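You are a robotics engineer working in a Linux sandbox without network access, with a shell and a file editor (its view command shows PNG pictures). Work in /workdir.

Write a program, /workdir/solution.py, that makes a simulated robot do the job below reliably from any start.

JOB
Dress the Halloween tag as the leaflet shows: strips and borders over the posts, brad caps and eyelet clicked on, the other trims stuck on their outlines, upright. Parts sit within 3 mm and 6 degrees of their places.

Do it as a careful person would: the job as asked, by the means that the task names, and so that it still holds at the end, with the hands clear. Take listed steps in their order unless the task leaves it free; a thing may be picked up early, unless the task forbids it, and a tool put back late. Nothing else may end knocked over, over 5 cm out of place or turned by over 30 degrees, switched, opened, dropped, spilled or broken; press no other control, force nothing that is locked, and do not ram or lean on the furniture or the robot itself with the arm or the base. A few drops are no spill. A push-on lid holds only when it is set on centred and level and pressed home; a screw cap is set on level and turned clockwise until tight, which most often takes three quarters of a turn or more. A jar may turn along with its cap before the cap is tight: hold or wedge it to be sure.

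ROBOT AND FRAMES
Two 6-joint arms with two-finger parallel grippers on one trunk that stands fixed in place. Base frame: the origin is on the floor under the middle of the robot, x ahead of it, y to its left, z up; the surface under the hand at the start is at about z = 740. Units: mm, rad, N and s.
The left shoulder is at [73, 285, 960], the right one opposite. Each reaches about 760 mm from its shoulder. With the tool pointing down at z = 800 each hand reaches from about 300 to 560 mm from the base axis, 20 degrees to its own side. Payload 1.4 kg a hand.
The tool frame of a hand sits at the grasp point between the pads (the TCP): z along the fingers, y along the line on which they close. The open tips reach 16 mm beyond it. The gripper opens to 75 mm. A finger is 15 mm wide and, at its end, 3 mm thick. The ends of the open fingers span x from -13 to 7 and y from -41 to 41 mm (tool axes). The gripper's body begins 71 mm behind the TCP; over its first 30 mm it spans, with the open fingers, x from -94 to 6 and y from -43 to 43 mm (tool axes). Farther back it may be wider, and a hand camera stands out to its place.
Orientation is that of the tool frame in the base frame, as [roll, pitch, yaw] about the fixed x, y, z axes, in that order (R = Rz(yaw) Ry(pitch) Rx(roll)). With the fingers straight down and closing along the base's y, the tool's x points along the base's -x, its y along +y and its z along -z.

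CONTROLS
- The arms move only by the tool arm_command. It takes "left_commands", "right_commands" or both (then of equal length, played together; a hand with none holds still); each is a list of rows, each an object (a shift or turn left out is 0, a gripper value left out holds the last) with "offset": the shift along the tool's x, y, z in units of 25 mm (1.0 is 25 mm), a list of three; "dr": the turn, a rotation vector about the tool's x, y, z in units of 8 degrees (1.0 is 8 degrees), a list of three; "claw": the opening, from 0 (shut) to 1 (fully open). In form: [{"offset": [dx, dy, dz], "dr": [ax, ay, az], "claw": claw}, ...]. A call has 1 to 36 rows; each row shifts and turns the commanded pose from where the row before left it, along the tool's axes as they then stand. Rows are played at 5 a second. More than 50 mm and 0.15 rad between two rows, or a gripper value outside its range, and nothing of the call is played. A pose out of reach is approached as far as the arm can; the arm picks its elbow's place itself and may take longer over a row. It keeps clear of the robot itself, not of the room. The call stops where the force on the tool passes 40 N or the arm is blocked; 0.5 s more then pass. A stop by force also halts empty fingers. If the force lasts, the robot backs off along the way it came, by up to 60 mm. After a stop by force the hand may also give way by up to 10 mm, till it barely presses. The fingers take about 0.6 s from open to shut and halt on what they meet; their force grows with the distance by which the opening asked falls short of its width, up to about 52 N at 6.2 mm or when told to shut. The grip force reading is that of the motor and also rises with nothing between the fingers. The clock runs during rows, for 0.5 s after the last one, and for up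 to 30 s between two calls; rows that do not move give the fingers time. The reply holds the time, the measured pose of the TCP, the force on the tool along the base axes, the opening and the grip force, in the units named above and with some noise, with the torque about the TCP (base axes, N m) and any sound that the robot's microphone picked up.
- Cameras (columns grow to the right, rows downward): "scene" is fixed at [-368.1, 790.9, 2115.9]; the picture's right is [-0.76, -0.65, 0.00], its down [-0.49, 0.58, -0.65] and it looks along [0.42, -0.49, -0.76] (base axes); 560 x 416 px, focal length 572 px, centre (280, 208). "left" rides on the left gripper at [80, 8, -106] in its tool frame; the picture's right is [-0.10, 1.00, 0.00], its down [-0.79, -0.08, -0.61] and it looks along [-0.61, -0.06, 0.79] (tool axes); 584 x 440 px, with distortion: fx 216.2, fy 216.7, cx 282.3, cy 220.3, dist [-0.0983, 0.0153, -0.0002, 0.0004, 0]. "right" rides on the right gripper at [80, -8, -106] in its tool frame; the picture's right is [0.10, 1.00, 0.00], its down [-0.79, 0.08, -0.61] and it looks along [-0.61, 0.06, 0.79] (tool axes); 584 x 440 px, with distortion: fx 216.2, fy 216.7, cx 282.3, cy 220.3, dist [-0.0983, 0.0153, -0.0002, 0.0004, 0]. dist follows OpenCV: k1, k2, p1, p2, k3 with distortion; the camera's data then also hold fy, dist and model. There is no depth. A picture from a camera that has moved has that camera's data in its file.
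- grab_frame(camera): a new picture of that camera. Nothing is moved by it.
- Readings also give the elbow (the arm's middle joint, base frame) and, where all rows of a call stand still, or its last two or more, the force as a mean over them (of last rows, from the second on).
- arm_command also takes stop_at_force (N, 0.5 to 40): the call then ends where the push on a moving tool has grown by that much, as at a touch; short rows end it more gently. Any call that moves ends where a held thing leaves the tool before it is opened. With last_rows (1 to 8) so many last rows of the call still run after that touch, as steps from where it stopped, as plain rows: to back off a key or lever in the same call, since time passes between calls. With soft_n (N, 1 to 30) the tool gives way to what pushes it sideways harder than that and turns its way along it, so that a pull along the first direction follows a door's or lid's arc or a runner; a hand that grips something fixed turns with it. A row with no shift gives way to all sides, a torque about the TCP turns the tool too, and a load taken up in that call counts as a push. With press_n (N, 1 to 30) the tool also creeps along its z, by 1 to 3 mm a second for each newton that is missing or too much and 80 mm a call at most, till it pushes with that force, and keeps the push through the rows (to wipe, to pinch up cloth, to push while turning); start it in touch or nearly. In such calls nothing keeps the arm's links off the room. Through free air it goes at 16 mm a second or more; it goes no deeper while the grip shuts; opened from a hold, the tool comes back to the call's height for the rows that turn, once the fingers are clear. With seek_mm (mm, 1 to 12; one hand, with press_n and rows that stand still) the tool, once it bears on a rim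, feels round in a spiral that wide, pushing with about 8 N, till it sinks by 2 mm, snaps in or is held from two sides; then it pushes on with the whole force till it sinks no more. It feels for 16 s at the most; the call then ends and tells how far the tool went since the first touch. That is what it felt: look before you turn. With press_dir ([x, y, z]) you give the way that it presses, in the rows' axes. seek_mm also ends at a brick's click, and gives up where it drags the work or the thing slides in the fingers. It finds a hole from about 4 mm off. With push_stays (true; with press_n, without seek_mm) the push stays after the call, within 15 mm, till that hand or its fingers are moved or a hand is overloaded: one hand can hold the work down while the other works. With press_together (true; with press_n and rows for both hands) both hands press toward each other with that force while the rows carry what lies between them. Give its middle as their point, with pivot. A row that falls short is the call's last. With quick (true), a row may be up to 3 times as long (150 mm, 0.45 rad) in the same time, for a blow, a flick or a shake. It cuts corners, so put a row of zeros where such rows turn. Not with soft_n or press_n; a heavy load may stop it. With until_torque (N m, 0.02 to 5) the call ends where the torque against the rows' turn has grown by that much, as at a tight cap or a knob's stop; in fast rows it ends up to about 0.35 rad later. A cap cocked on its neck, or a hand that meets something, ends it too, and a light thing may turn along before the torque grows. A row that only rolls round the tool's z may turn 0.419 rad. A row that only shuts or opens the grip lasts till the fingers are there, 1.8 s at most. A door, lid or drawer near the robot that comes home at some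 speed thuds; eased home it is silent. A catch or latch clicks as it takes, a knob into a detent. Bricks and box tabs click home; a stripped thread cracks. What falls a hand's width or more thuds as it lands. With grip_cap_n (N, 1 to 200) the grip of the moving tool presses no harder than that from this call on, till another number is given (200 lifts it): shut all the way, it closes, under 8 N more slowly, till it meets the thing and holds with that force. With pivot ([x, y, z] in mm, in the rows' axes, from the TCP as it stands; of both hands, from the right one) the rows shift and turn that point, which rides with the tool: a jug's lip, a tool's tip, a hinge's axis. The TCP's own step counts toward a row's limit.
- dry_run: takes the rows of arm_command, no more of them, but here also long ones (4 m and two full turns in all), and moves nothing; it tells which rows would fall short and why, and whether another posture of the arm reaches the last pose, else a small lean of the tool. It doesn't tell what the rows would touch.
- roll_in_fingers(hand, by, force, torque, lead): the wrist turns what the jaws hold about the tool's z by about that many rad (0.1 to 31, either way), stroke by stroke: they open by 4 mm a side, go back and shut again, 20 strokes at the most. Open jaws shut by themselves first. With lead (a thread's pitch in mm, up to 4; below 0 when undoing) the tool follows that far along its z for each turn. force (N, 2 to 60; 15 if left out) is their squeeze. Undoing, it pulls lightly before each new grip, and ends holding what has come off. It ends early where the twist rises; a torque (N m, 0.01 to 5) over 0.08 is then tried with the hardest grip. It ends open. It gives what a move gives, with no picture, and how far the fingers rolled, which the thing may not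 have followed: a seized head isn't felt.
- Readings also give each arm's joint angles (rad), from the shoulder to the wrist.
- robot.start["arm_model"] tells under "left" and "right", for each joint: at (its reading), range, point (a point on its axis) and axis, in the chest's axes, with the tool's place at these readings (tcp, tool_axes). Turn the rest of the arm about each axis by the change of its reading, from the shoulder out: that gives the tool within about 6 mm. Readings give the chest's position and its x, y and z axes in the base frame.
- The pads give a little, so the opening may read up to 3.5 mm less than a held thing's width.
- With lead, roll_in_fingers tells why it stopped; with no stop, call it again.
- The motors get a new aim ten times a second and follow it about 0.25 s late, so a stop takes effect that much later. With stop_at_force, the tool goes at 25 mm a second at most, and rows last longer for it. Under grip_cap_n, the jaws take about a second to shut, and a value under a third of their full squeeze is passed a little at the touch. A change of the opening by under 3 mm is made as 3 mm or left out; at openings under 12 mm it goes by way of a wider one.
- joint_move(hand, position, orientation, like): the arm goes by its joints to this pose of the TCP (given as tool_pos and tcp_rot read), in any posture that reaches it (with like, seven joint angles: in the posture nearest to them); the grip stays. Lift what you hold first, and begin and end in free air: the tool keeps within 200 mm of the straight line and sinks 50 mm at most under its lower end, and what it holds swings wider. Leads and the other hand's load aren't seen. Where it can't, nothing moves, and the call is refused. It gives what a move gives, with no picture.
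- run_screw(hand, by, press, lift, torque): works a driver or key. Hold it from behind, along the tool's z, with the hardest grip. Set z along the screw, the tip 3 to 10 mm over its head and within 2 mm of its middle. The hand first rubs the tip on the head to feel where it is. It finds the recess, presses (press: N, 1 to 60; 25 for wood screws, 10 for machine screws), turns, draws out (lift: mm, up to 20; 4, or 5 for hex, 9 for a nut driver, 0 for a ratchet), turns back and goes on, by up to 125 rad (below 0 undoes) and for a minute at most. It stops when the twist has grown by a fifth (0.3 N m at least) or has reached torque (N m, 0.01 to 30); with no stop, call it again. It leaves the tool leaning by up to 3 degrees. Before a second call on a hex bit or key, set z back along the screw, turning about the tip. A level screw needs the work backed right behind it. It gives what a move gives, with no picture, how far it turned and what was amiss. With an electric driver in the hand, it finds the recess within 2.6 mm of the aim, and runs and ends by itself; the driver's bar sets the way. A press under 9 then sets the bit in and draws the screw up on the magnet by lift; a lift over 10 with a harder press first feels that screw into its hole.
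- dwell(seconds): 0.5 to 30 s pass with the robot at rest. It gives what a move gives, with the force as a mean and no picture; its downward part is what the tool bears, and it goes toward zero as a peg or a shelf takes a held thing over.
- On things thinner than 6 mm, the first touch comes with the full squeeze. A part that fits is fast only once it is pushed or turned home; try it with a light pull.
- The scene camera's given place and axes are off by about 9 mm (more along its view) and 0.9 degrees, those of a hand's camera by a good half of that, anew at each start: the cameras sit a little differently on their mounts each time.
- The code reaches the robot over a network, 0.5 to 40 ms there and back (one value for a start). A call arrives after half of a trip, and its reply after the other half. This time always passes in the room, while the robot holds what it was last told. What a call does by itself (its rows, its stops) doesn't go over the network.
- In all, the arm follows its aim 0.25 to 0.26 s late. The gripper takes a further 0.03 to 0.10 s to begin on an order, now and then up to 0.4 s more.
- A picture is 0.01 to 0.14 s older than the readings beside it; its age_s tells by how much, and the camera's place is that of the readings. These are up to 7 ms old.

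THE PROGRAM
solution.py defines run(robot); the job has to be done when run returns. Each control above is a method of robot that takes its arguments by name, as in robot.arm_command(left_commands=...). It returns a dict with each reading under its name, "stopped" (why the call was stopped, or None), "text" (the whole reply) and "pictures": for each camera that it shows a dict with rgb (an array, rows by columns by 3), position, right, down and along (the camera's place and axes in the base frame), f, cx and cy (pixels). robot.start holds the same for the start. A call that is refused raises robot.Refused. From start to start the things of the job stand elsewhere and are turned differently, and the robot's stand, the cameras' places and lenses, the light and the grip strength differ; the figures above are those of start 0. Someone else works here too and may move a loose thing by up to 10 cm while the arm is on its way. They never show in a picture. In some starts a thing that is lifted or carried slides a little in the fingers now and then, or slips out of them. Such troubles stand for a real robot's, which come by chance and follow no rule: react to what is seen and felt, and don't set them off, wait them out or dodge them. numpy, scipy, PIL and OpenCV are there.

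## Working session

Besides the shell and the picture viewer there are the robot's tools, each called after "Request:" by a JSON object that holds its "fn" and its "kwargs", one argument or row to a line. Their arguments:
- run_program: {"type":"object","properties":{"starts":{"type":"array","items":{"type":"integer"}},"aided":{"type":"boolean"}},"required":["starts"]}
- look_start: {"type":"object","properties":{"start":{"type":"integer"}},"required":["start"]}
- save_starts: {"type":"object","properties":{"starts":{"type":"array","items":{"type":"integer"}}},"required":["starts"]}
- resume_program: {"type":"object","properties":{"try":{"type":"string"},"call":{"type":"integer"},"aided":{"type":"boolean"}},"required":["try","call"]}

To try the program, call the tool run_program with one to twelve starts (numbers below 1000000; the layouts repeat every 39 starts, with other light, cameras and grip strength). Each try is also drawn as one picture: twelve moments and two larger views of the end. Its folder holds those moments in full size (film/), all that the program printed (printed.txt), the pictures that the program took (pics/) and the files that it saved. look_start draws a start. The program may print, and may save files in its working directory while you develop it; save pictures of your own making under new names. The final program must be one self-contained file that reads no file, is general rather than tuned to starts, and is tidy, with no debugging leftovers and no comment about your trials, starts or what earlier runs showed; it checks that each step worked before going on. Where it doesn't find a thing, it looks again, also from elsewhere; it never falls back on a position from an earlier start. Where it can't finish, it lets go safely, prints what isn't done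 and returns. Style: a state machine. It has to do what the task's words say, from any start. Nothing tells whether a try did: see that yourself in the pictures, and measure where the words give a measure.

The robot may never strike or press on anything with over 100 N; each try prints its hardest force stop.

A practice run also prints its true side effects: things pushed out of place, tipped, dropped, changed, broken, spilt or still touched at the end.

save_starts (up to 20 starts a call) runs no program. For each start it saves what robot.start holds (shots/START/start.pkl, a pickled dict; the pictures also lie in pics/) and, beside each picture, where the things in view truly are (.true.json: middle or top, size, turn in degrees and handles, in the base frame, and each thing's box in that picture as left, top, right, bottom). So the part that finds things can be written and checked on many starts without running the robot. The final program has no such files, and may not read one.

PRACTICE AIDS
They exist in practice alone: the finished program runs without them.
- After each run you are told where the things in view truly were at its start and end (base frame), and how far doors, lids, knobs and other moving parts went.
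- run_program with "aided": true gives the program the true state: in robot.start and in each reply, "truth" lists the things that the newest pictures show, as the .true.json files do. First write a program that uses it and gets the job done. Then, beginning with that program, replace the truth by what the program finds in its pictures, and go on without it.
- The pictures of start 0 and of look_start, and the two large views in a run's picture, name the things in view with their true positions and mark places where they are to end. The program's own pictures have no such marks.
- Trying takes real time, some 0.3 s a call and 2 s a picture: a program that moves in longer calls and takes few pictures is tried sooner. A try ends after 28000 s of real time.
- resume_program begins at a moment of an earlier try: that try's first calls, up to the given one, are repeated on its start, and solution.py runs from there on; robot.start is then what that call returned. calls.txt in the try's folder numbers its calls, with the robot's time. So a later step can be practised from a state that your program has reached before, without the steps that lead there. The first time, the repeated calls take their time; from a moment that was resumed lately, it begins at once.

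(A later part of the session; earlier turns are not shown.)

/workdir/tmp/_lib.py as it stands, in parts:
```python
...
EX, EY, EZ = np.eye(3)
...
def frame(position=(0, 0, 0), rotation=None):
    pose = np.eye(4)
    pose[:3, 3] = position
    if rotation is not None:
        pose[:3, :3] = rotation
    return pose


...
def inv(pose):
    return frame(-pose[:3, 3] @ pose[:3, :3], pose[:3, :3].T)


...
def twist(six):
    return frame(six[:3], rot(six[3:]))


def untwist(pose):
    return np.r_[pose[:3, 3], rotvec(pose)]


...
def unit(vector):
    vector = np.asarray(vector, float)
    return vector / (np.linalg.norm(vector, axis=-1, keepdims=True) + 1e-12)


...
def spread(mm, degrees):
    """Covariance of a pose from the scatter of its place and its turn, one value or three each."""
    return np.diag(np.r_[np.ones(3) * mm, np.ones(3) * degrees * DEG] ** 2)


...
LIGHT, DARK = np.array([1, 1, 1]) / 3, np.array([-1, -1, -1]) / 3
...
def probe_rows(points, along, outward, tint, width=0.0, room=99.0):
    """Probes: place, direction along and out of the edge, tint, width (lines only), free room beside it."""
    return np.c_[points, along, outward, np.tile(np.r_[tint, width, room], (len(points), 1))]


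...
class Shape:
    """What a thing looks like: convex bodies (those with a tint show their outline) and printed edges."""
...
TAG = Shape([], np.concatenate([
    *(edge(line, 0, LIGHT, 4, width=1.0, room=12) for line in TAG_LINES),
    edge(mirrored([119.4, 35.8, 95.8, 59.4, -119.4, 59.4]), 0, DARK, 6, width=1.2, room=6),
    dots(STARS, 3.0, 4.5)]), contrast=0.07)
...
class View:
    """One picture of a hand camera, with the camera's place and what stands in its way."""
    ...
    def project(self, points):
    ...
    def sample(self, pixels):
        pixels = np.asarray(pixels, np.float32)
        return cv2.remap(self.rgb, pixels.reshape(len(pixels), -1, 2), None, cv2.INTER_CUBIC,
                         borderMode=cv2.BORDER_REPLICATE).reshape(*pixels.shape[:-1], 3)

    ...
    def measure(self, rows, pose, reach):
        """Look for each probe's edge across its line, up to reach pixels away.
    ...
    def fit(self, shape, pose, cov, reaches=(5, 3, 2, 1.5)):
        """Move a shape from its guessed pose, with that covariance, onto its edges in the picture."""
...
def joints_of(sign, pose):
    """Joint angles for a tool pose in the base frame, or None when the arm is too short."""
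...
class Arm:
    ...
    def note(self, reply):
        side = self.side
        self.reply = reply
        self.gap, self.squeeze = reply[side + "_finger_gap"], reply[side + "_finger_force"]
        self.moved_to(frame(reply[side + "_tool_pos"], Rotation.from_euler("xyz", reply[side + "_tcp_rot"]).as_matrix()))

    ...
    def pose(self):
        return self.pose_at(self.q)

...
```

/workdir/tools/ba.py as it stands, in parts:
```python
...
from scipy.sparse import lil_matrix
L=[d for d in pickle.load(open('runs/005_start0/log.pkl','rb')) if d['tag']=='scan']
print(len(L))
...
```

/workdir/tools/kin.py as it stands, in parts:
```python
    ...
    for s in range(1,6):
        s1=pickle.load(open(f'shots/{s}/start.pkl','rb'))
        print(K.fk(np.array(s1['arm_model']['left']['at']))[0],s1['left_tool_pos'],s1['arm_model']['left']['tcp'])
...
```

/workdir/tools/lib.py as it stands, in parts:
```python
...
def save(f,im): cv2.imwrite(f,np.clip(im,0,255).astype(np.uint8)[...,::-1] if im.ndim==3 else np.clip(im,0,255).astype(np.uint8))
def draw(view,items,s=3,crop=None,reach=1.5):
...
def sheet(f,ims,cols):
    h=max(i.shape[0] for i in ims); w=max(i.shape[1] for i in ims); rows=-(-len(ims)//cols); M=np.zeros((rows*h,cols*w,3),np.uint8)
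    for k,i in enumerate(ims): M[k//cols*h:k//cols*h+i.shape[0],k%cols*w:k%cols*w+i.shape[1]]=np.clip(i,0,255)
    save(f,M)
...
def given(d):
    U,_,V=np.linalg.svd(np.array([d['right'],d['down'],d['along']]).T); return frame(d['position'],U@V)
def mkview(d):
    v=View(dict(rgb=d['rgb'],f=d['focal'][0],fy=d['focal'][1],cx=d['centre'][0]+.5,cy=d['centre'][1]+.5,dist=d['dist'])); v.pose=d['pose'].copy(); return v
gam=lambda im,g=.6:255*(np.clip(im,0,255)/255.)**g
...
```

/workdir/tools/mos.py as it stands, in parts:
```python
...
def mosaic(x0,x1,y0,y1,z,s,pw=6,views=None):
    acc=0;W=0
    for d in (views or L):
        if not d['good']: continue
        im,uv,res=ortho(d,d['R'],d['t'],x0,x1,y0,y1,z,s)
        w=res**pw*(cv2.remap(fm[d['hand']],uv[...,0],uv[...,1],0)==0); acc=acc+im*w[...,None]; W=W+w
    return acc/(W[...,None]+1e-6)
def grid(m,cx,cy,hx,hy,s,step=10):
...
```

View /workdir/tmp/a.png

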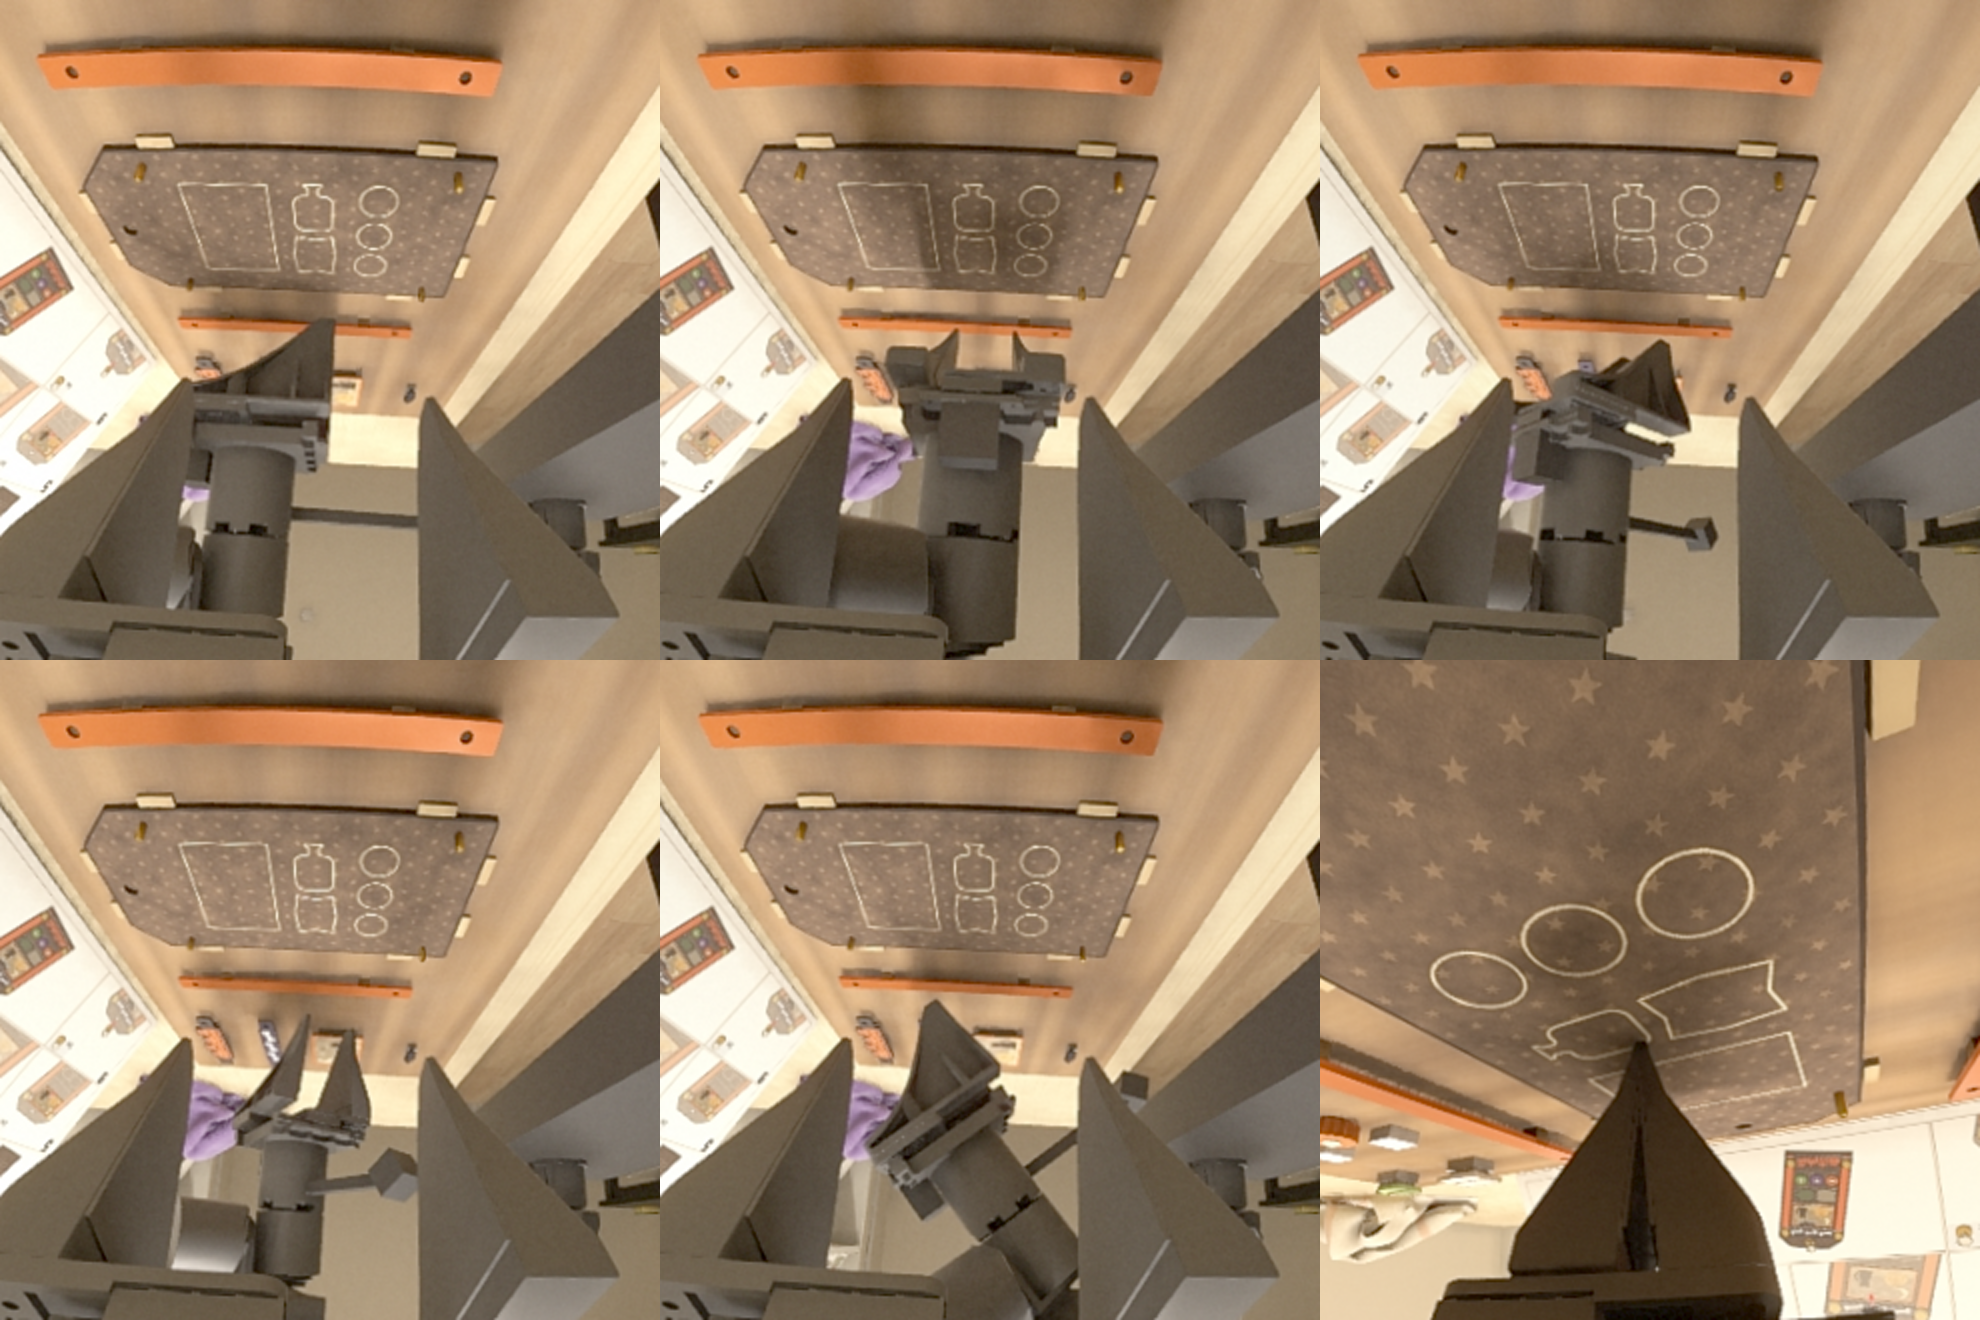

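```bash
cd /workdir; cat > tools/t2.py <<'E'
exec(open('/workdir/tools/lib.py').read())
L=pickle.load(open('runs/009_start0/log.pkl','rb'))
last=None
for d in L:
    if d['tag'] not in('touch','press','hover'): continue
    v=mkview(d)
    if d['score']<.4: v.pose=last
    f=v.fit(TAG,np.eye(4),spread(8,3),(12,8,5,3,2,1.5,1.5)); v.pose=inv(f.pose)@v.pose; last=v.pose
    tool=v.pose@inv(L[-2]['mount']); qt=joints_of(-1,frame((390,-15,753))@tool)
    print(d['tag'],d.get('F',''),d.get('ang',''),'%.2f'%f.score,tool[:3,3],'q',d['q']*1000,'true-read',(qt-d['q'])*1000)
print(untwist(inv(L[-2]['given'])@L[-2]['mount']))
E
python3 tools/t2.py
```

```text
hover   0.71 [-19.15   1.74  31.15] q [ 744.37  994.84 1125.16 1024.07 1545.57  424.03] true-read [  6.71   7.14  -2.4   -3.08  29.24 -14.78]
touch  (-20, 0, 0) 0.68 [-13.77  -3.57  15.47] q [ 748.09 1025.19 1131.65  960.33 1544.98  426.37] true-read [  3.49   4.66  -1.58  -1.8   30.04 -16.54]
press 5  0.68 [-13.77  -3.57  15.5 ] q [ 747.12 1024.63 1131.33  960.85 1547.06  426.29] true-read [  4.44   5.64  -2.18  -1.41  27.87 -16.56]
press 10  0.69 [-13.77  -3.57  15.45] q [ 745.1  1026.83 1130.87  959.49 1547.78  425.87] true-read [  6.53   3.09  -0.85  -0.94  27.37 -15.94]
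press 15  0.68 [-13.76  -3.59  15.43] q [ 746.94 1028.85 1129.54  960.69 1549.83  426.47] true-read [  4.7    2.36  -1.82  -0.1   25.34 -16.55]
press 20  0.68 [-13.75  -3.6   15.41] q [ 746.29 1033.04 1126.39  962.62 1550.68  425.96] true-read [  5.43  -0.49  -1.06   0.08  24.74 -15.87]
press 25  0.68 [-13.8   -3.56  15.39] q [ 745.68 1028.83 1137.22  952.7  1551.01  425.41] true-read [  6.14  -1.47  -2.3    1.36  24.64 -15.26]
press 30  0.69 [-13.76  -3.6   15.37] q [ 746.72 1033.57 1135.15  959.24 1551.76  425.83] true-read [  5.18  -2.29  -7.36   1.17  24.13 -15.65]
hover   0.72 [-21.75   2.22  24.97] q [ 786.88  770.47 1558.45  580.31 1655.41  451.92] true-read [  7.11   6.08   0.23  -2.37  29.58 -17.92]
touch  (-20, 15, 0) 0.68 [-17.24  -2.4   16.29] q [ 788.24  795.03 1558.32  535.19 1655.82  452.9 ] true-read [  5.64   3.5    1.26  -1.93  28.66 -19.44]
hover   0.76 [-20.54   1.4   29.33] q [ 832.95  613.6  1877.26  181.51 1777.5   457.12] true-read [  6.05   5.94   1.98  -3.42  28.18 -22.43]
touch  (-20, 30, 0) 0.76 [-15.31  -4.51  16.04] q [ 837.54  656.77 1890.74   88.48 1790.16  457.76] true-read [  6.06   0.93   5.34  -4.21  26.99 -25.46]
press 5  0.75 [-15.36  -4.48  16.07] q [ 835.66  653.46 1896.78   82.98 1787.87  454.15] true-read [  7.88   2.37   4.26  -5.79  28.47 -24.36]
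press 10  0.73 [-15.33  -4.45  16.03] q [ 836.09  653.5  1898.13   84.54 1785.17  452.25] true-read [  6.7    2.24   3.24  -7.9   29.01 -23.9 ]
press 15  0.74 [-15.39  -4.41  15.94] q [ 836.5   654.03 1905.17   78.79 1783.95  452.24] true-read [  6.52  -0.67   3.76 -13.06  30.98 -23.13]
press 20  0.74 [-15.39  -4.4   15.89] q [ 836.2   654.77 1907.53   80.72 1782.67  451.05] true-read [  6.71  -1.49   1.95 -15.86  31.98 -21.97]
press 25  0.74 [-15.27  -4.51  15.88] q [ 836.82  661.71 1898.69  101.61 1781.58  450.56] true-read [  6.04  -3.39  -3.34 -16.93  33.09 -21.24]
press 30  0.74 [-15.31  -4.52  15.87] q [ 838.26  673.42 1898.66  102.42 1781.4   450.24] true-read [  4.69 -15.13  -3.15 -17.89  33.33 -20.89]
hover   0.79 [-21.92   0.73  28.02] q [ 864.35  565.84 2038.18  -57.76 1854.    451.16] true-read [  7.48   8.73  -2.41  -2.9   28.07 -25.32]
touch  (-20, 38, 0) 0.73 [-16.05  -6.05  15.48] q [ 866.82  620.52 2040.27 -153.19 1858.89  451.57] true-read [  6.31   2.44   4.84  -7.68  26.76 -28.98]
hover   0.68 [-19.89  -2.15  31.75] q [ 725.99 1307.73  557.9  1465.62 1470.48  386.57] true-read [  7.54   1.75   8.33 -15.49  27.48 -16.62]
touch  (-20, -12, 0) 0.66 [-18.76  -2.95  16.58] q [ 721.86 1316.14  603.74 1399.18 1460.01  387.38] true-read [  7.43  -0.25   8.28  -9.82  27.63 -16.77]
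hover   0.67 [-20.29   2.38  24.79] q [ 897.67 1092.77  997.93 1153.8  1997.79  637.46] true-read [  6.51   8.06   2.15  -9.32  28.16 -16.38]
touch  (-20, 10, 25) 0.66 [-16.76  -2.42  15.58] q [ 905.32 1100.96 1019.95 1089.63 2006.66  635.9 ] true-read [  2.91   5.69   1.8   -3.79  28.57 -18.16]
hover   0.72 [-21.6   -0.7   30.55] q [ 626.35  758.13 1636.94  453.72 1174.23  316.81] true-read [  7.82   2.79   3.09  -2.79  29.94 -21.08]
touch  (-20, 10, -25) 0.68 [-16.56  -4.06  15.1 ] q [ 620.    801.63 1643.52  383.51 1154.08  317.09] true-read [  6.49   1.22   1.47  -1.04  29.5  -20.68]
[ 0.29  2.78  4.75 -0.   -0.    0.  ]
```

```bash
cd /workdir; cat >> tools/lib.py <<'E'
def planeview(v,origin,a,b,ra,rb,s,step=10,g=.6,marks=True):
    """columns along a (range ra), rows along b (range rb, increasing upward)"""
    A=np.arange(ra[0],ra[1],1/s); B=np.arange(rb[1],rb[0],-1/s)
    P=np.asarray(origin,float)+A[None,:,None]*np.asarray(a,float)+B[:,None,None]*np.asarray(b,float)
    m=np.ascontiguousarray(gam(v.sample(v.project(P)),g).astype(np.uint8))
    if marks: gridon(m,ra,rb,s,step)
    return m
def gridon(m,ra,rb,s,step=10):
    for x in range(-(-ra[0]//step)*step,ra[1],step):
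        c=int(round((x-ra[0])*s)); cv2.putText(m,str(x),(c-8,10),0,.35,(0,255,255),1)
        for y in range(-(-rb[0]//step)*step,rb[1],step):
            r=int(round((rb[1]-y)*s)); cv2.drawMarker(m,(c,r),(0,255,255),0,3); cv2.putText(m,str(y),(1,r+4),0,.35,(0,255,255),1)
    return m
E
cat > tools/t2.py <<'E'
exec(open('/workdir/tools/lib.py').read())
L=pickle.load(open('runs/009_start0/log.pkl','rb'))
M=L[-2]['mount']; ims=[]
C=[d for d in L if d['tag']=='claw']
for d in C[:3]:
    v=mkview(d); v.pose=M
    for s in (1,-1): ims.append(planeview(v,(0,s*d['gap']/2,0),EX,EZ,(-70,20),(-70,30),5))
for d in (C[0],C[3]):
    v=mkview(d); v.pose=M
    for s in (1,-1)[:2 if d is C[0] else 1]: ims.append(planeview(v,(6,s*d['gap']/2,0),EY*s,EZ,(-40,50),(-70,30),5))
sheet('tmp/a.png',ims,3)
ims=[]
S=[d for d in L if d['tag']=='seen']; R=[d for d in L if d['tag']=='sees']
for k,(a,b,ra) in {0:((0,-20,0),EX,(-130,110)),4:((0,-20,0),EX,(-130,110)),1:((-60,0,0),EY,(-120,120)),3:((0,0,0),EY,(-120,120))}.items():
    v=mkview(R[k]); v.pose=inv(S[k]['pose']@inv(M))@v.pose
    ims.append(planeview(v,a,b,EZ,ra,(-200,30),3.5,20))
sheet('tmp/b.png',ims,2)
E
python3 tools/t2.py
```

```text
(no output)
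```

View /workdir/tmp/a.png

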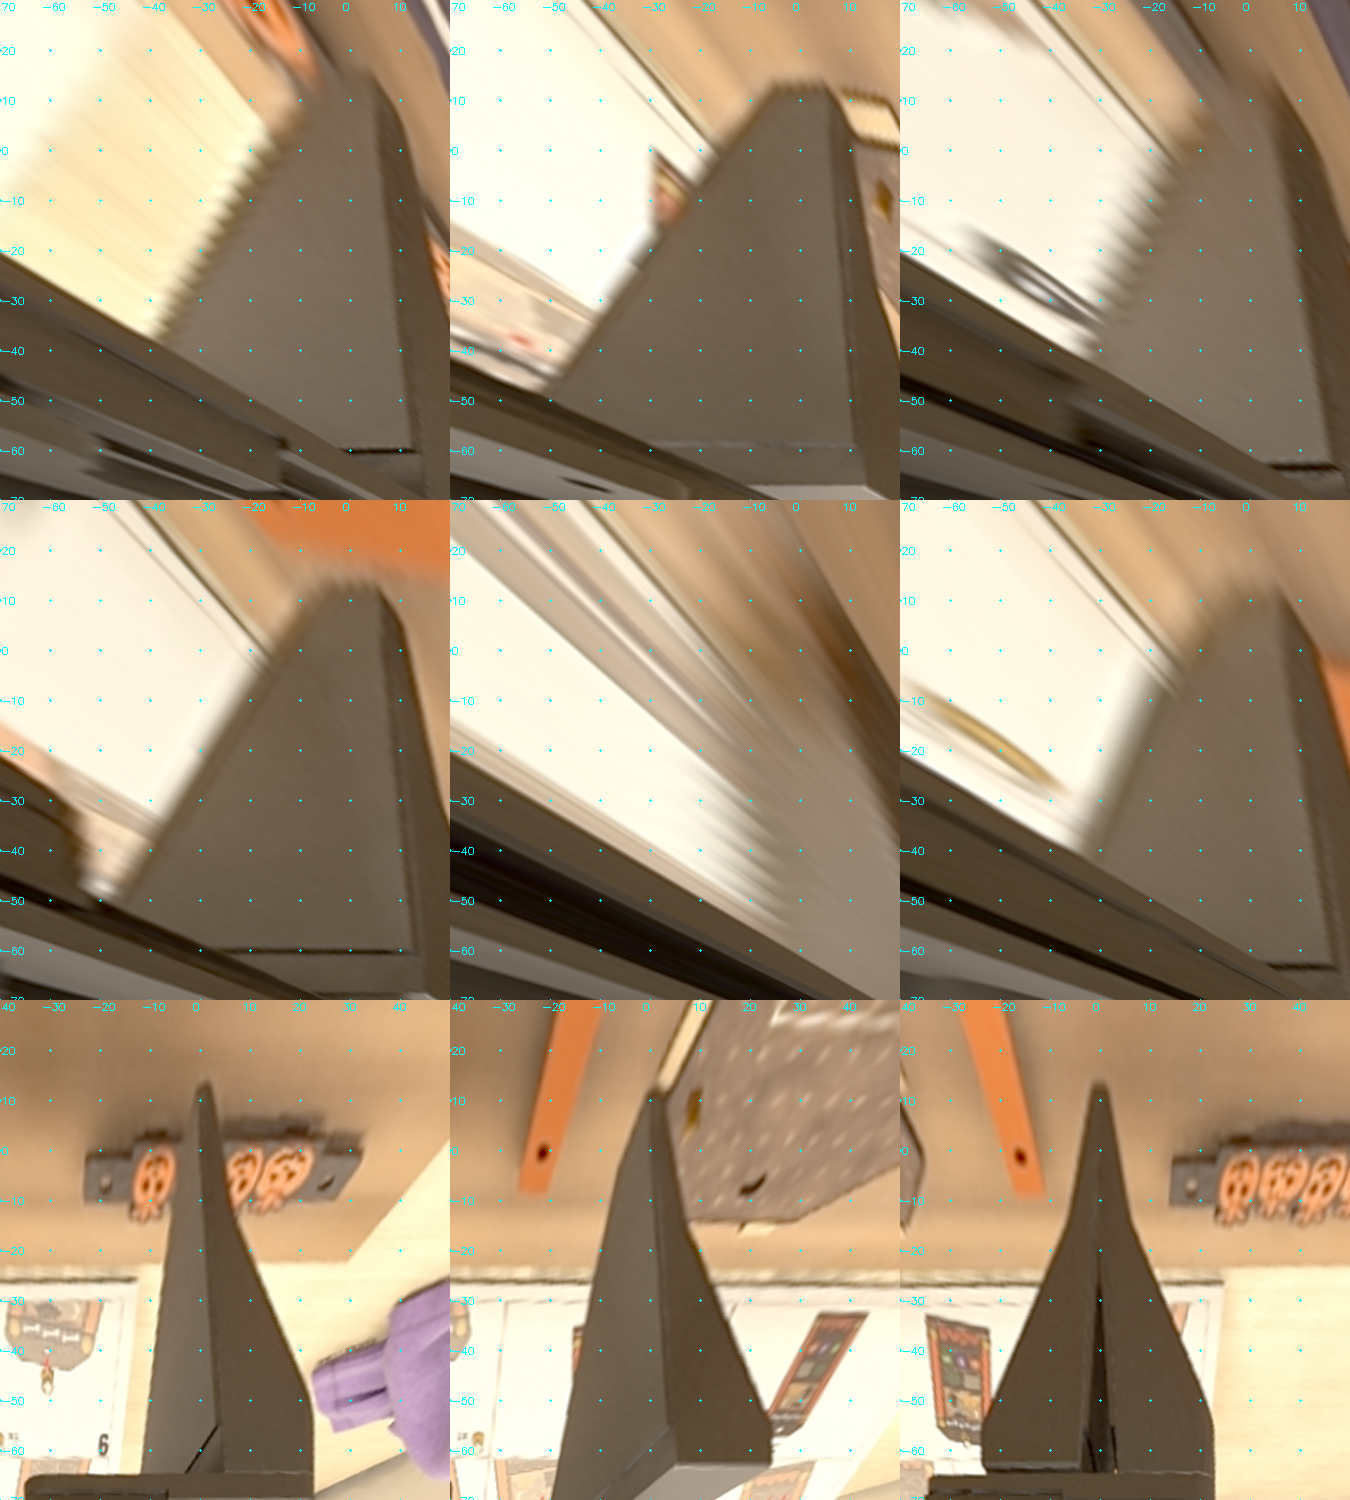

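View /workdir/tmp/b.png

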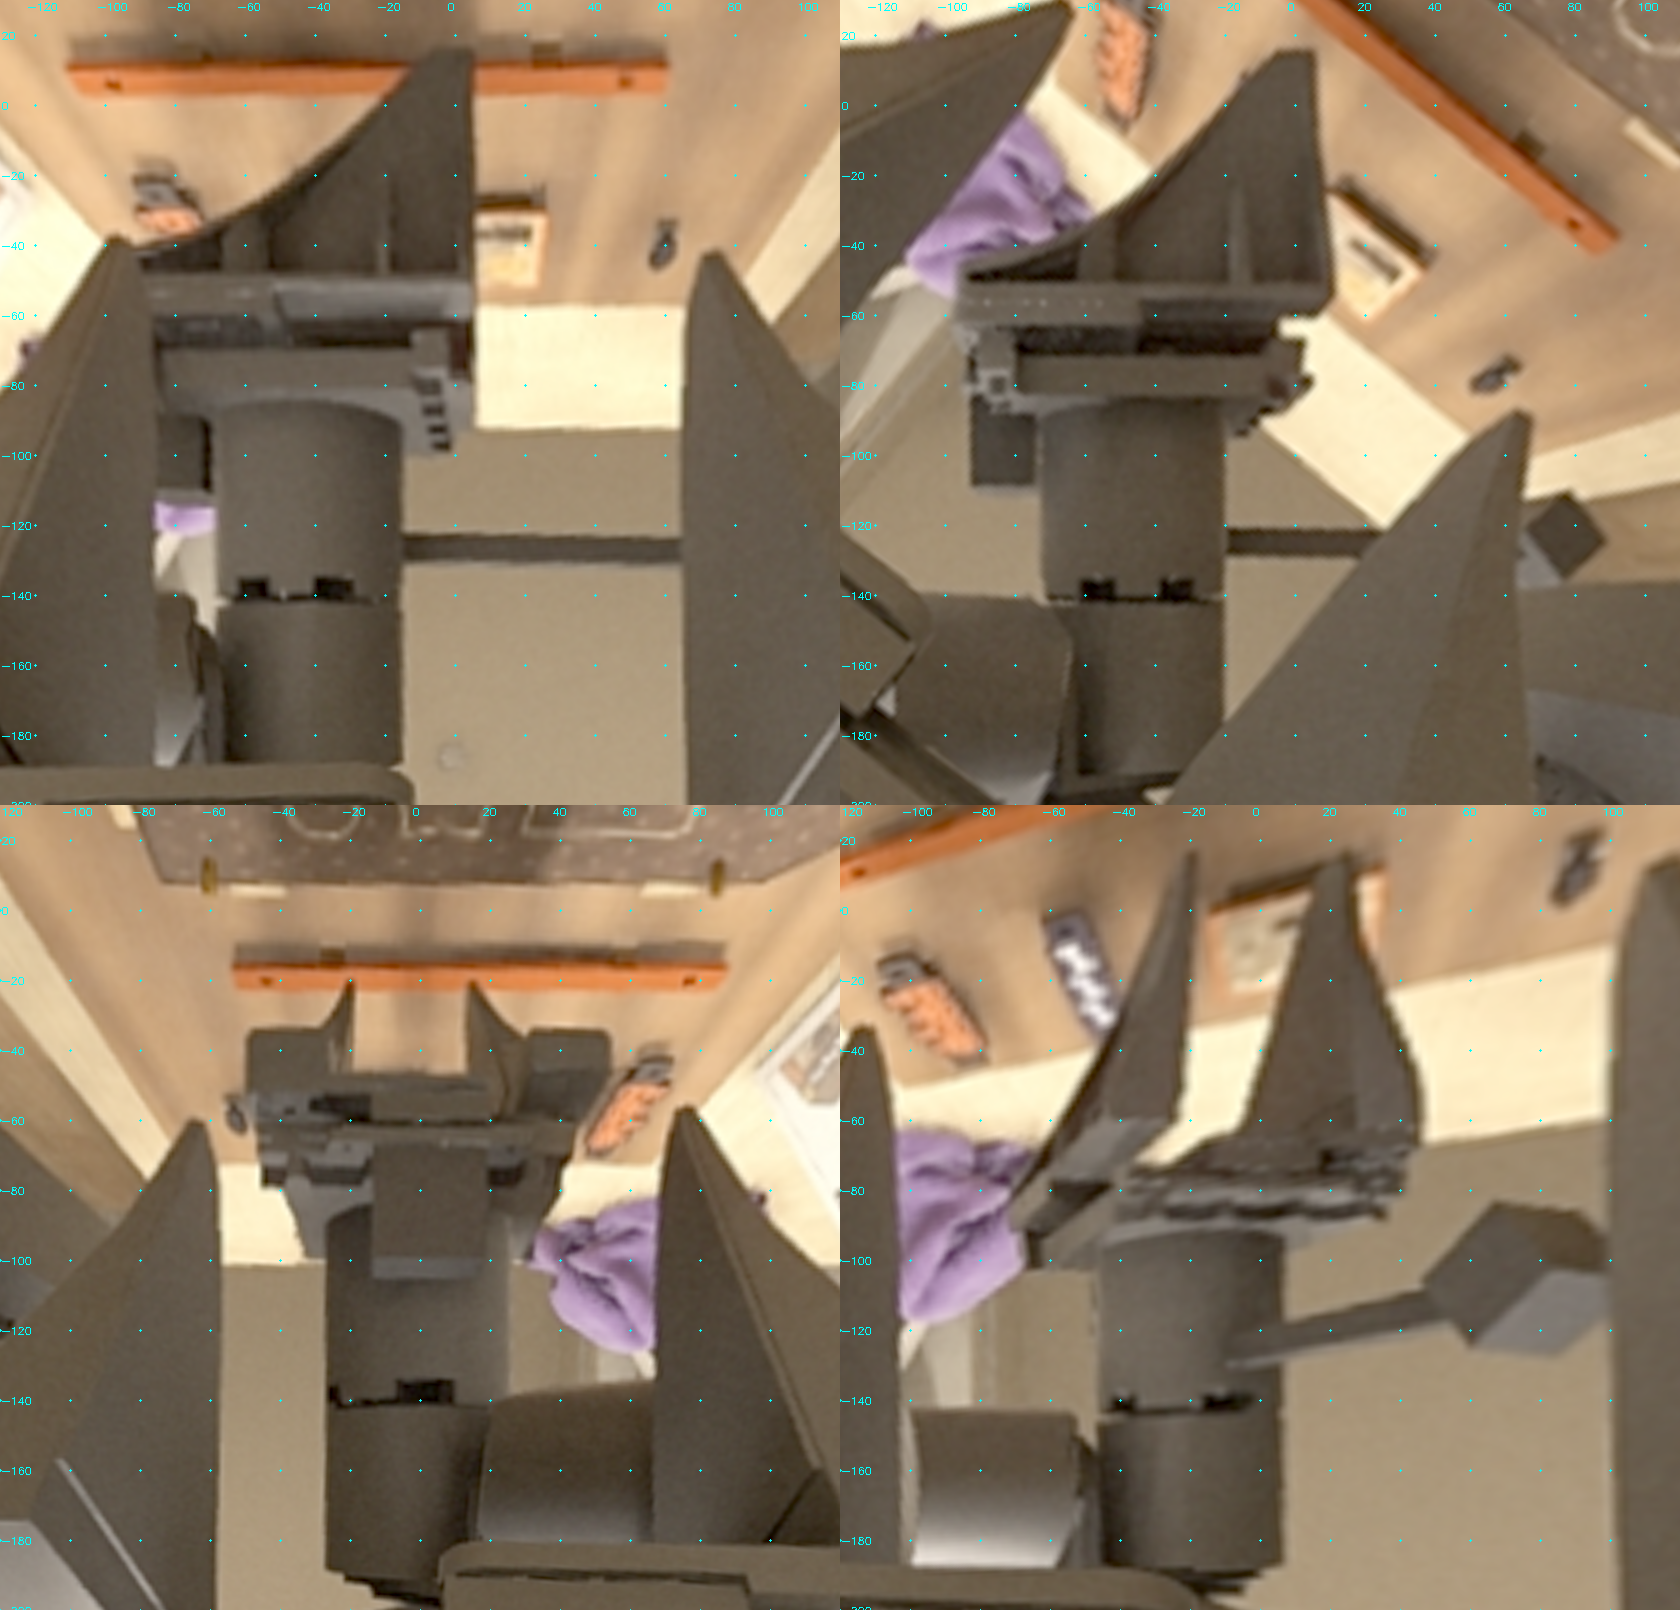

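```bash
cd /workdir; cat > tools/fing.py <<'E'
exec(open('/workdir/tools/lib.py').read())
import scipy.sparse as sp
from scipy.sparse.linalg import spsolve
def rd(r,h): return frame(r[h+'_tool_pos'],Rotation.from_euler('xyz',r[h+'_tcp_rot']).as_matrix())
D=[];G={}
for s in range(39):
    st=pickle.load(open(f'shots/{s}/start.pkl','rb'))
    for h in ('left','right'):
        G[s,h]=inv(rd(st,h))@given(st['pictures'][h]); v=View(st['pictures'][h]); v.rgb=v.rgb.astype(np.uint8); D.append(((s,h),v,75.,1.))
for d in pickle.load(open('runs/005_start0/log.pkl','rb')):
    if d['tag']=='claw': D.append(((0,'right'),View(d),d['read']['right_finger_gap'],3.))
for d in pickle.load(open('runs/009_start0/log.pkl','rb')):
    if d['tag'] in('claw','cal','hover'): D.append(((0,d['side']),mkview(d),d['gap'],3. if d['tag']=='claw' else 1))
# outline from base outer corner, over the tip, down the inner edge
V0=np.array([[8,22.5,-61],[8,22,-52],[7,14,-33],[6,6,-13],[5.5,3.8,0],[5,1.5,13.3],[4,0,14.8],[-4,0,15],[-15,.8,0],[-28,1.7,-16],[-42,2.5,-30]],float)
N=[4,8,8,6,6,2,3,6,6,4]
def rows(V,gap):
    R=[]
    for s in (1,-1):
        W=(V+(0,gap/2,0))*(1,s,1)
        for k,n in enumerate(N):
            if k>=5 and gap<44: continue
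            t=((np.arange(n)+.5)/n)[:,None]; P=W[k]*(1-t)+W[k+1]*t; a=np.tile(unit(W[k+1]-W[k]),(n,1))
            R.append(probe_rows(P,a,-s*unit(np.cross(a,P-(80,0,-106))),DARK))
    return np.concatenate(R)
keys=list(G); X={k:np.zeros(6) for k in keys}; V=V0.copy(); sg=np.r_[[3.5]*3,[.008]*3]
for it,reach in enumerate((14,10,8,5,3,3,2,2,1.5,1.5)):
    nv=V.size; A=np.zeros((nv+6*len(keys),)*2); b=np.zeros(len(A)); st=[]
    for key,v,gap,w0 in D:
        rgb=v.rgb; v.rgb=rgb.astype(np.float32); M=G[key]@twist(X[key]); v.pose=M
        r=rows(V,gap); off,rate,con,us=v.measure(r,np.eye(4),reach); v.rgb=rgb
        w=w0*np.clip(con/.3-.5,0,1)/(1+(off/max(.5,reach/2))**2)**2/.4**2*.3
        JV=np.stack([np.einsum('ni,ni->n',rate[:,:3],rows(V+d.reshape(V.shape)*.01,gap)[:,:3]-r[:,:3])/.01 for d in np.eye(nv)],1)
        JM=rate@np.array([untwist(M@inv(G[key]@twist(X[key]+d*1e-4)))/1e-4 for d in np.eye(6)]).T
        J=np.c_[JV,JM]; ix=np.r_[np.arange(nv),nv+6*keys.index(key)+np.arange(6)]
        A[np.ix_(ix,ix)]+=J.T@(J*w[:,None]); b[ix]+=J.T@(w*off); st.append(((abs(off)<.6)&(con>.2)).mean())
    pw=np.r_[np.full(nv,1/(1.5 if it>2 else .02)**2),np.tile(1/sg**2,len(keys))]; cur=np.r_[(V-V0).ravel(),np.concatenate([X[k] for k in keys])]
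    dx=np.linalg.solve(A+np.diag(pw),b-pw*cur); V=V+dx[:nv].reshape(V.shape)
    for i,k in enumerate(keys): X[k]=X[k]+dx[nv+6*i:nv+6*i+6]
    print(it,np.percentile(st,[0,10,50,90]))
print(V.round(1).tolist()); Z=np.array([X[k] for k in keys]); print(Z.mean(0)*[1,1,1,57,57,57],Z.std(0)*[1,1,1,57,57,57]); print(X[0,'left'],X[0,'right'])
pickle.dump((V,X,G),open('tmp/fing.pkl','wb'))
ims=[]
for key,v,gap,w0 in D[:2]+D[79:84:2]+[D[int(np.argmin(st))]]:
    v.rgb=gam(v.rgb).astype(np.float32); v.pose=G[key]@twist(X[key]); ims.append(draw(v,[(Shape([],rows(V,gap),.1,False),np.eye(4))],2,(70,150,500,340)))
sheet('tmp/a.png',ims,2)
E
python3 tools/fing.py
```

```text
0 [0.   0.   0.04 0.15]
1 [0.01 0.14 0.38 0.6 ]
2 [0.05 0.32 0.61 0.75]
3 [0.08 0.39 0.68 0.79]
4 [0.   0.62 0.88 0.93]
5 [0.03 0.67 0.92 0.95]
6 [0.03 0.75 0.93 0.95]
7 [0.02 0.75 0.93 0.95]
8 [0.03 0.75 0.93 0.95]
9 [0.03 0.76 0.93 0.95]
[[9.1, 22.6, -60.9], [8.0, 21.4, -51.2], [7.8, 14.1, -33.0], [7.7, 6.4, -14.5], [7.5, 4.0, 0.1], [7.6, 1.7, 12.1], [5.5, 0.0, 14.5], [-4.0, -0.3, 13.7], [-16.4, -0.3, -0.1], [-29.3, 0.5, -14.9], [-42.5, 1.4, -29.6]]
[ 0.58  0.35  0.44 -0.01  0.03 -0.01] [3.37 3.38 5.69 0.29 0.23 0.27]
[ 0.6   1.81  4.78 -0.01 -0.    0.  ] [4.12 2.44 3.54 0.   0.   0.  ]
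```

View /workdir/tmp/a.png

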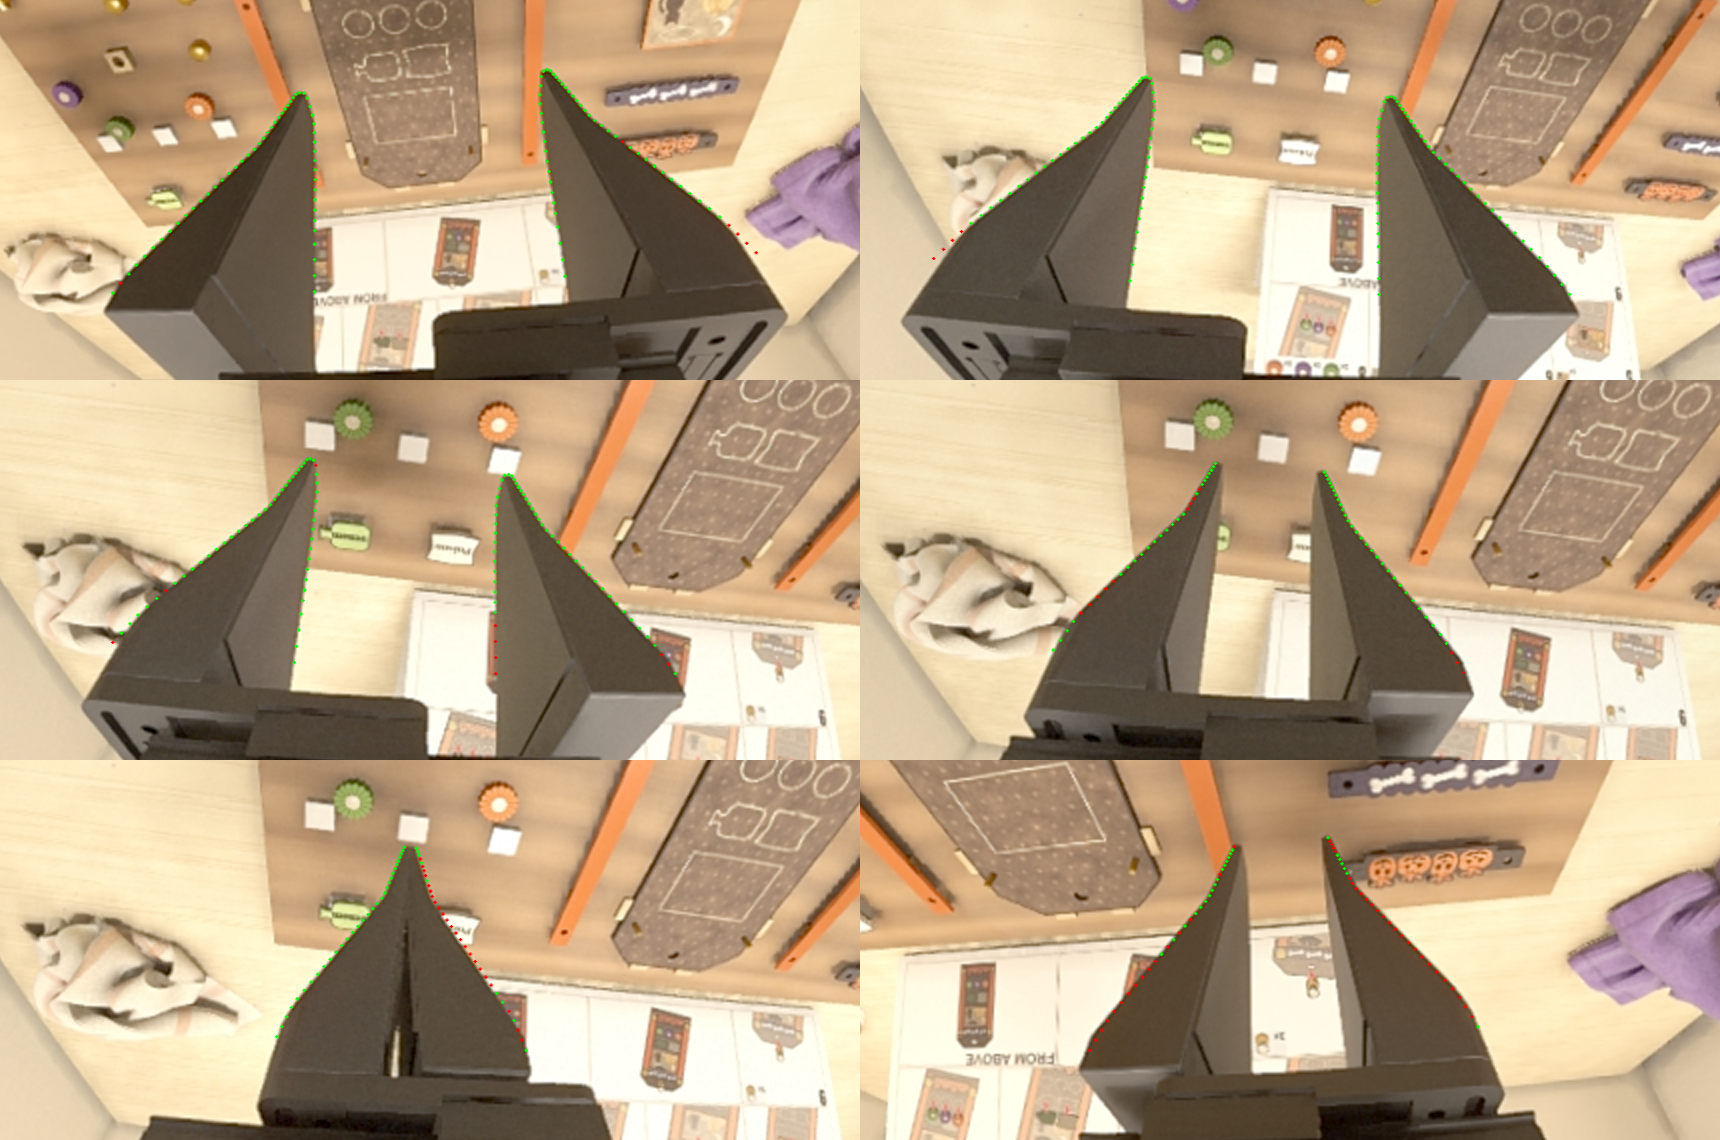

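```bash
cd /workdir; cat >> tools/fing.py <<'E'
for key,v,gap,w0 in D[78:]:
    v.rgb=v.rgb.astype(np.float32); v.pose=G[key]@twist(X[key]); r=rows(V,gap); off,rate,con,us=v.measure(r,np.eye(4),3); o=[]
    for s in (1,-1):
        for lo,hi in ((-12,16),(-50,-16)):
            k=(r[:,1]*s>0)&(r[:,0]>0)&(r[:,2]>lo)&(r[:,2]<hi)&(con>.25); o.append(np.median(off[k]/rate[k,1])*s if k.any() else np.nan)
    print(key,gap,np.array(o))
E
python3 tools/fing.py | tail -28
```

```text
[[9.1, 22.6, -60.9], [8.0, 21.4, -51.2], [7.8, 14.1, -33.0], [7.7, 6.4, -14.5], [7.5, 4.0, 0.1], [7.6, 1.7, 12.1], [5.5, 0.0, 14.5], [-4.0, -0.3, 13.7], [-16.4, -0.3, -0.1], [-29.3, 0.5, -14.9], [-42.5, 1.4, -29.6]]
[ 0.58  0.35  0.44 -0.01  0.03 -0.01] [3.37 3.38 5.69 0.29 0.23 0.27]
[ 0.6   1.81  4.78 -0.01 -0.    0.  ] [4.12 2.44 3.54 0.   0.   0.  ]
(0, 'right') 75.0 [-0.11 -0.21 -0.06 -0.17]
(0, 'right') 60.0 [-0.02 -0.16  0.05 -0.05]
(0, 'right') 45.0 [0.21 0.05 0.35 0.28]
(0, 'right') 30.0 [0.32 0.16 0.46 0.45]
(0, 'right') 15.0 [0.49 0.42 0.76 0.74]
(0, 'right') 0.0 [-0.51 -0.56 -0.2  -0.2 ]
(0, 'left') 75.0 [ 0.03  0.02 -0.13 -0.01]
(0, 'left') 75.0 [-0.03  0.02 -0.13 -0.01]
(0, 'left') 75.0 [-0.01  0.05 -0.13 -0.06]
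(0, 'left') 75.0 [ 0.    0.05 -0.15 -0.07]
(0, 'left') 75.0 [0.01 0.01 0.18 0.04]
(0, 'left') 75.0 [-0.03  0.   -0.09 -0.05]
(0, 'left') 50.0 [0.29 0.31 0.21 0.26]
(0, 'left') 25.0 [0.51 0.55 0.44 0.55]
(0, 'left') 0.0 [-0.13 -0.1  -0.24 -0.24]
(0, 'left') 0.0 [ 1.54 -0.05  0.05 -0.09]
(0, 'left') 0.0 [-0.31 -0.06 -0.37 -0.11]
(0, 'left') 0.0 [-0.17 -0.09 -0.25 -0.22]
(0, 'left') 0.0 [-0.14 -0.14 -0.25 -0.27]
(0, 'left') 0.0 [ 0.02 -0.02 -0.06 -0.02]
(0, 'left') 0.0 [-0.26 -0.1  -0.15 -0.06]
(0, 'left') 0.0 [-0.11 -0.02 -0.24 -0.2 ]
(0, 'right') 75.0 [-0.13 -0.21 -0.07 -0.19]
(0, 'right') 75.0 [-0.14 -0.21 -0.08 -0.17]
(0, 'right') 75.0 [-0.09 -0.26 -0.08 -0.19]
```

```bash
cd /workdir; sed -i 's/w=w0\*np.clip/w=w0*(gap>1)*np.clip/' tools/fing.py; cat >> tools/fing.py <<'E'
L=pickle.load(open('runs/009_start0/log.pkl','rb')); M=G[0,'left']@twist(X[0,'left'])
print('kin',untwist(inv(M)@L[-2]['mount'])*[1,1,1,57,57,57])
for d in L:
    if d['tag']=='touch':
        v=mkview(d); f=v.fit(TAG,np.eye(4),spread(2,1)); T=inv(f.pose)@v.pose@inv(M); print(d['ang'],'up in tool',T[2,:3].round(3).tolist(),'h %.2f'%T[2,3])
E
python3 tools/fing.py | tail -36
```

```text
[[11.2, 20.2, -58.4], [6.5, 22.9, -50.0], [6.6, 15.6, -32.5], [6.4, 7.5, -13.0], [6.4, 5.1, 0.3], [6.5, 2.6, 14.0], [5.3, 0.4, 14.9], [-4.4, 0.0, 14.1], [-17.1, 0.1, 0.4], [-30.1, 1.0, -14.2], [-43.4, 1.9, -28.8]]
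[ 0.63  0.39 -0.48 -0.02  0.02 -0.01] [3.37 3.43 5.76 0.29 0.27 0.28]
[ 1.05  1.98  3.62 -0.01 -0.01  0.  ] [4.62 2.29 2.72 0.   0.   0.  ]
(0, 'right') 75.0 [ 0.02  0.01 -0.    0.02]
(0, 'right') 60.0 [-0.05 -0.13 -0.07 -0.08]
(0, 'right') 45.0 [ 0.03 -0.06  0.01 -0.  ]
(0, 'right') 30.0 [-0.02 -0.14 -0.03 -0.1 ]
(0, 'right') 15.0 [-0.02 -0.03  0.03  0.02]
(0, 'right') 0.0 [-1.22 -1.33 -1.16 -1.26]
(0, 'left') 75.0 [ 0.04  0.05 -0.02  0.03]
(0, 'left') 75.0 [ 0.02  0.02 -0.02  0.03]
(0, 'left') 75.0 [ 0.01  0.05  0.01 -0.03]
(0, 'left') 75.0 [ 0.01  0.06  0.   -0.05]
(0, 'left') 75.0 [0.01 0.02 0.3  0.08]
(0, 'left') 75.0 [-0.01  0.02  0.02 -0.02]
(0, 'left') 50.0 [ 0.02  0.01 -0.   -0.05]
(0, 'left') 25.0 [-0.01 -0.   -0.03 -0.07]
(0, 'left') 0.0 [-1.03 -1.11 -1.09 -1.28]
(0, 'left') 0.0 [ 0.74 -1.07 -0.74 -1.19]
(0, 'left') 0.0 [-1.04 -1.06 -1.24 -1.17]
(0, 'left') 0.0 [-1.06 -1.14 -1.09 -1.27]
(0, 'left') 0.0 [-1.04 -1.15 -1.1  -1.3 ]
(0, 'left') 0.0 [-1.07 -1.02 -0.91 -1.15]
(0, 'left') 0.0 [-1.13 -1.11 -0.98 -1.  ]
(0, 'left') 0.0 [-1.   -1.02 -1.11 -1.24]
(0, 'right') 75.0 [ 0.   -0.01 -0.01  0.  ]
(0, 'right') 75.0 [-0.05 -0.   -0.01  0.01]
(0, 'right') 75.0 [ 0.03 -0.03 -0.03  0.02]
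kin [-0.74  0.8   1.13  0.15  0.27 -0.2 ]
(-20, 0, 0) up in tool [-0.02, -0.004, -1.0] h 14.90
(-20, 15, 0) up in tool [-0.269, -0.004, -0.963] h 16.01
(-20, 30, 0) up in tool [-0.526, -0.01, -0.851] h 16.07
(-20, 38, 0) up in tool [-0.641, -0.018, -0.767] h 15.70
(-20, -12, 0) up in tool [0.195, -0.01, -0.981] h 15.80
(-20, 10, 25) up in tool [-0.2, 0.407, -0.891] h 15.16
(-20, 10, -25) up in tool [-0.183, -0.433, -0.883] h 14.88
```

```bash
cd /workdir; cat > tools/t2.py <<'E'
import sys; sys.path.insert(0,'tools')
from mos import *
G=lambda m:255*(np.clip(m,0,255)/255)**.7
def p(cx,cy,hx,hy,z,s,**k): return grid(G(mosaic(cx-hx,cx+hx,cy-hy,cy+hy,z,s,**k)),cx,cy,hx,hy,s,5 if s>12 else 10)
save('tmp/a.png',np.vstack([p(490,215,20,65,759.1,13,pw=12),p(425,215,15,65,759.1,13,pw=12)]))
save('tmp/b.png',np.hstack([p(350,215,32,42,761.2,14,pw=12),np.vstack([p(266,215,10,24,763,14,pw=12),p(485,-205,22,24,763,14,pw=12)])]))
E
python3 tools/t2.py
```

```text
(no output)
```

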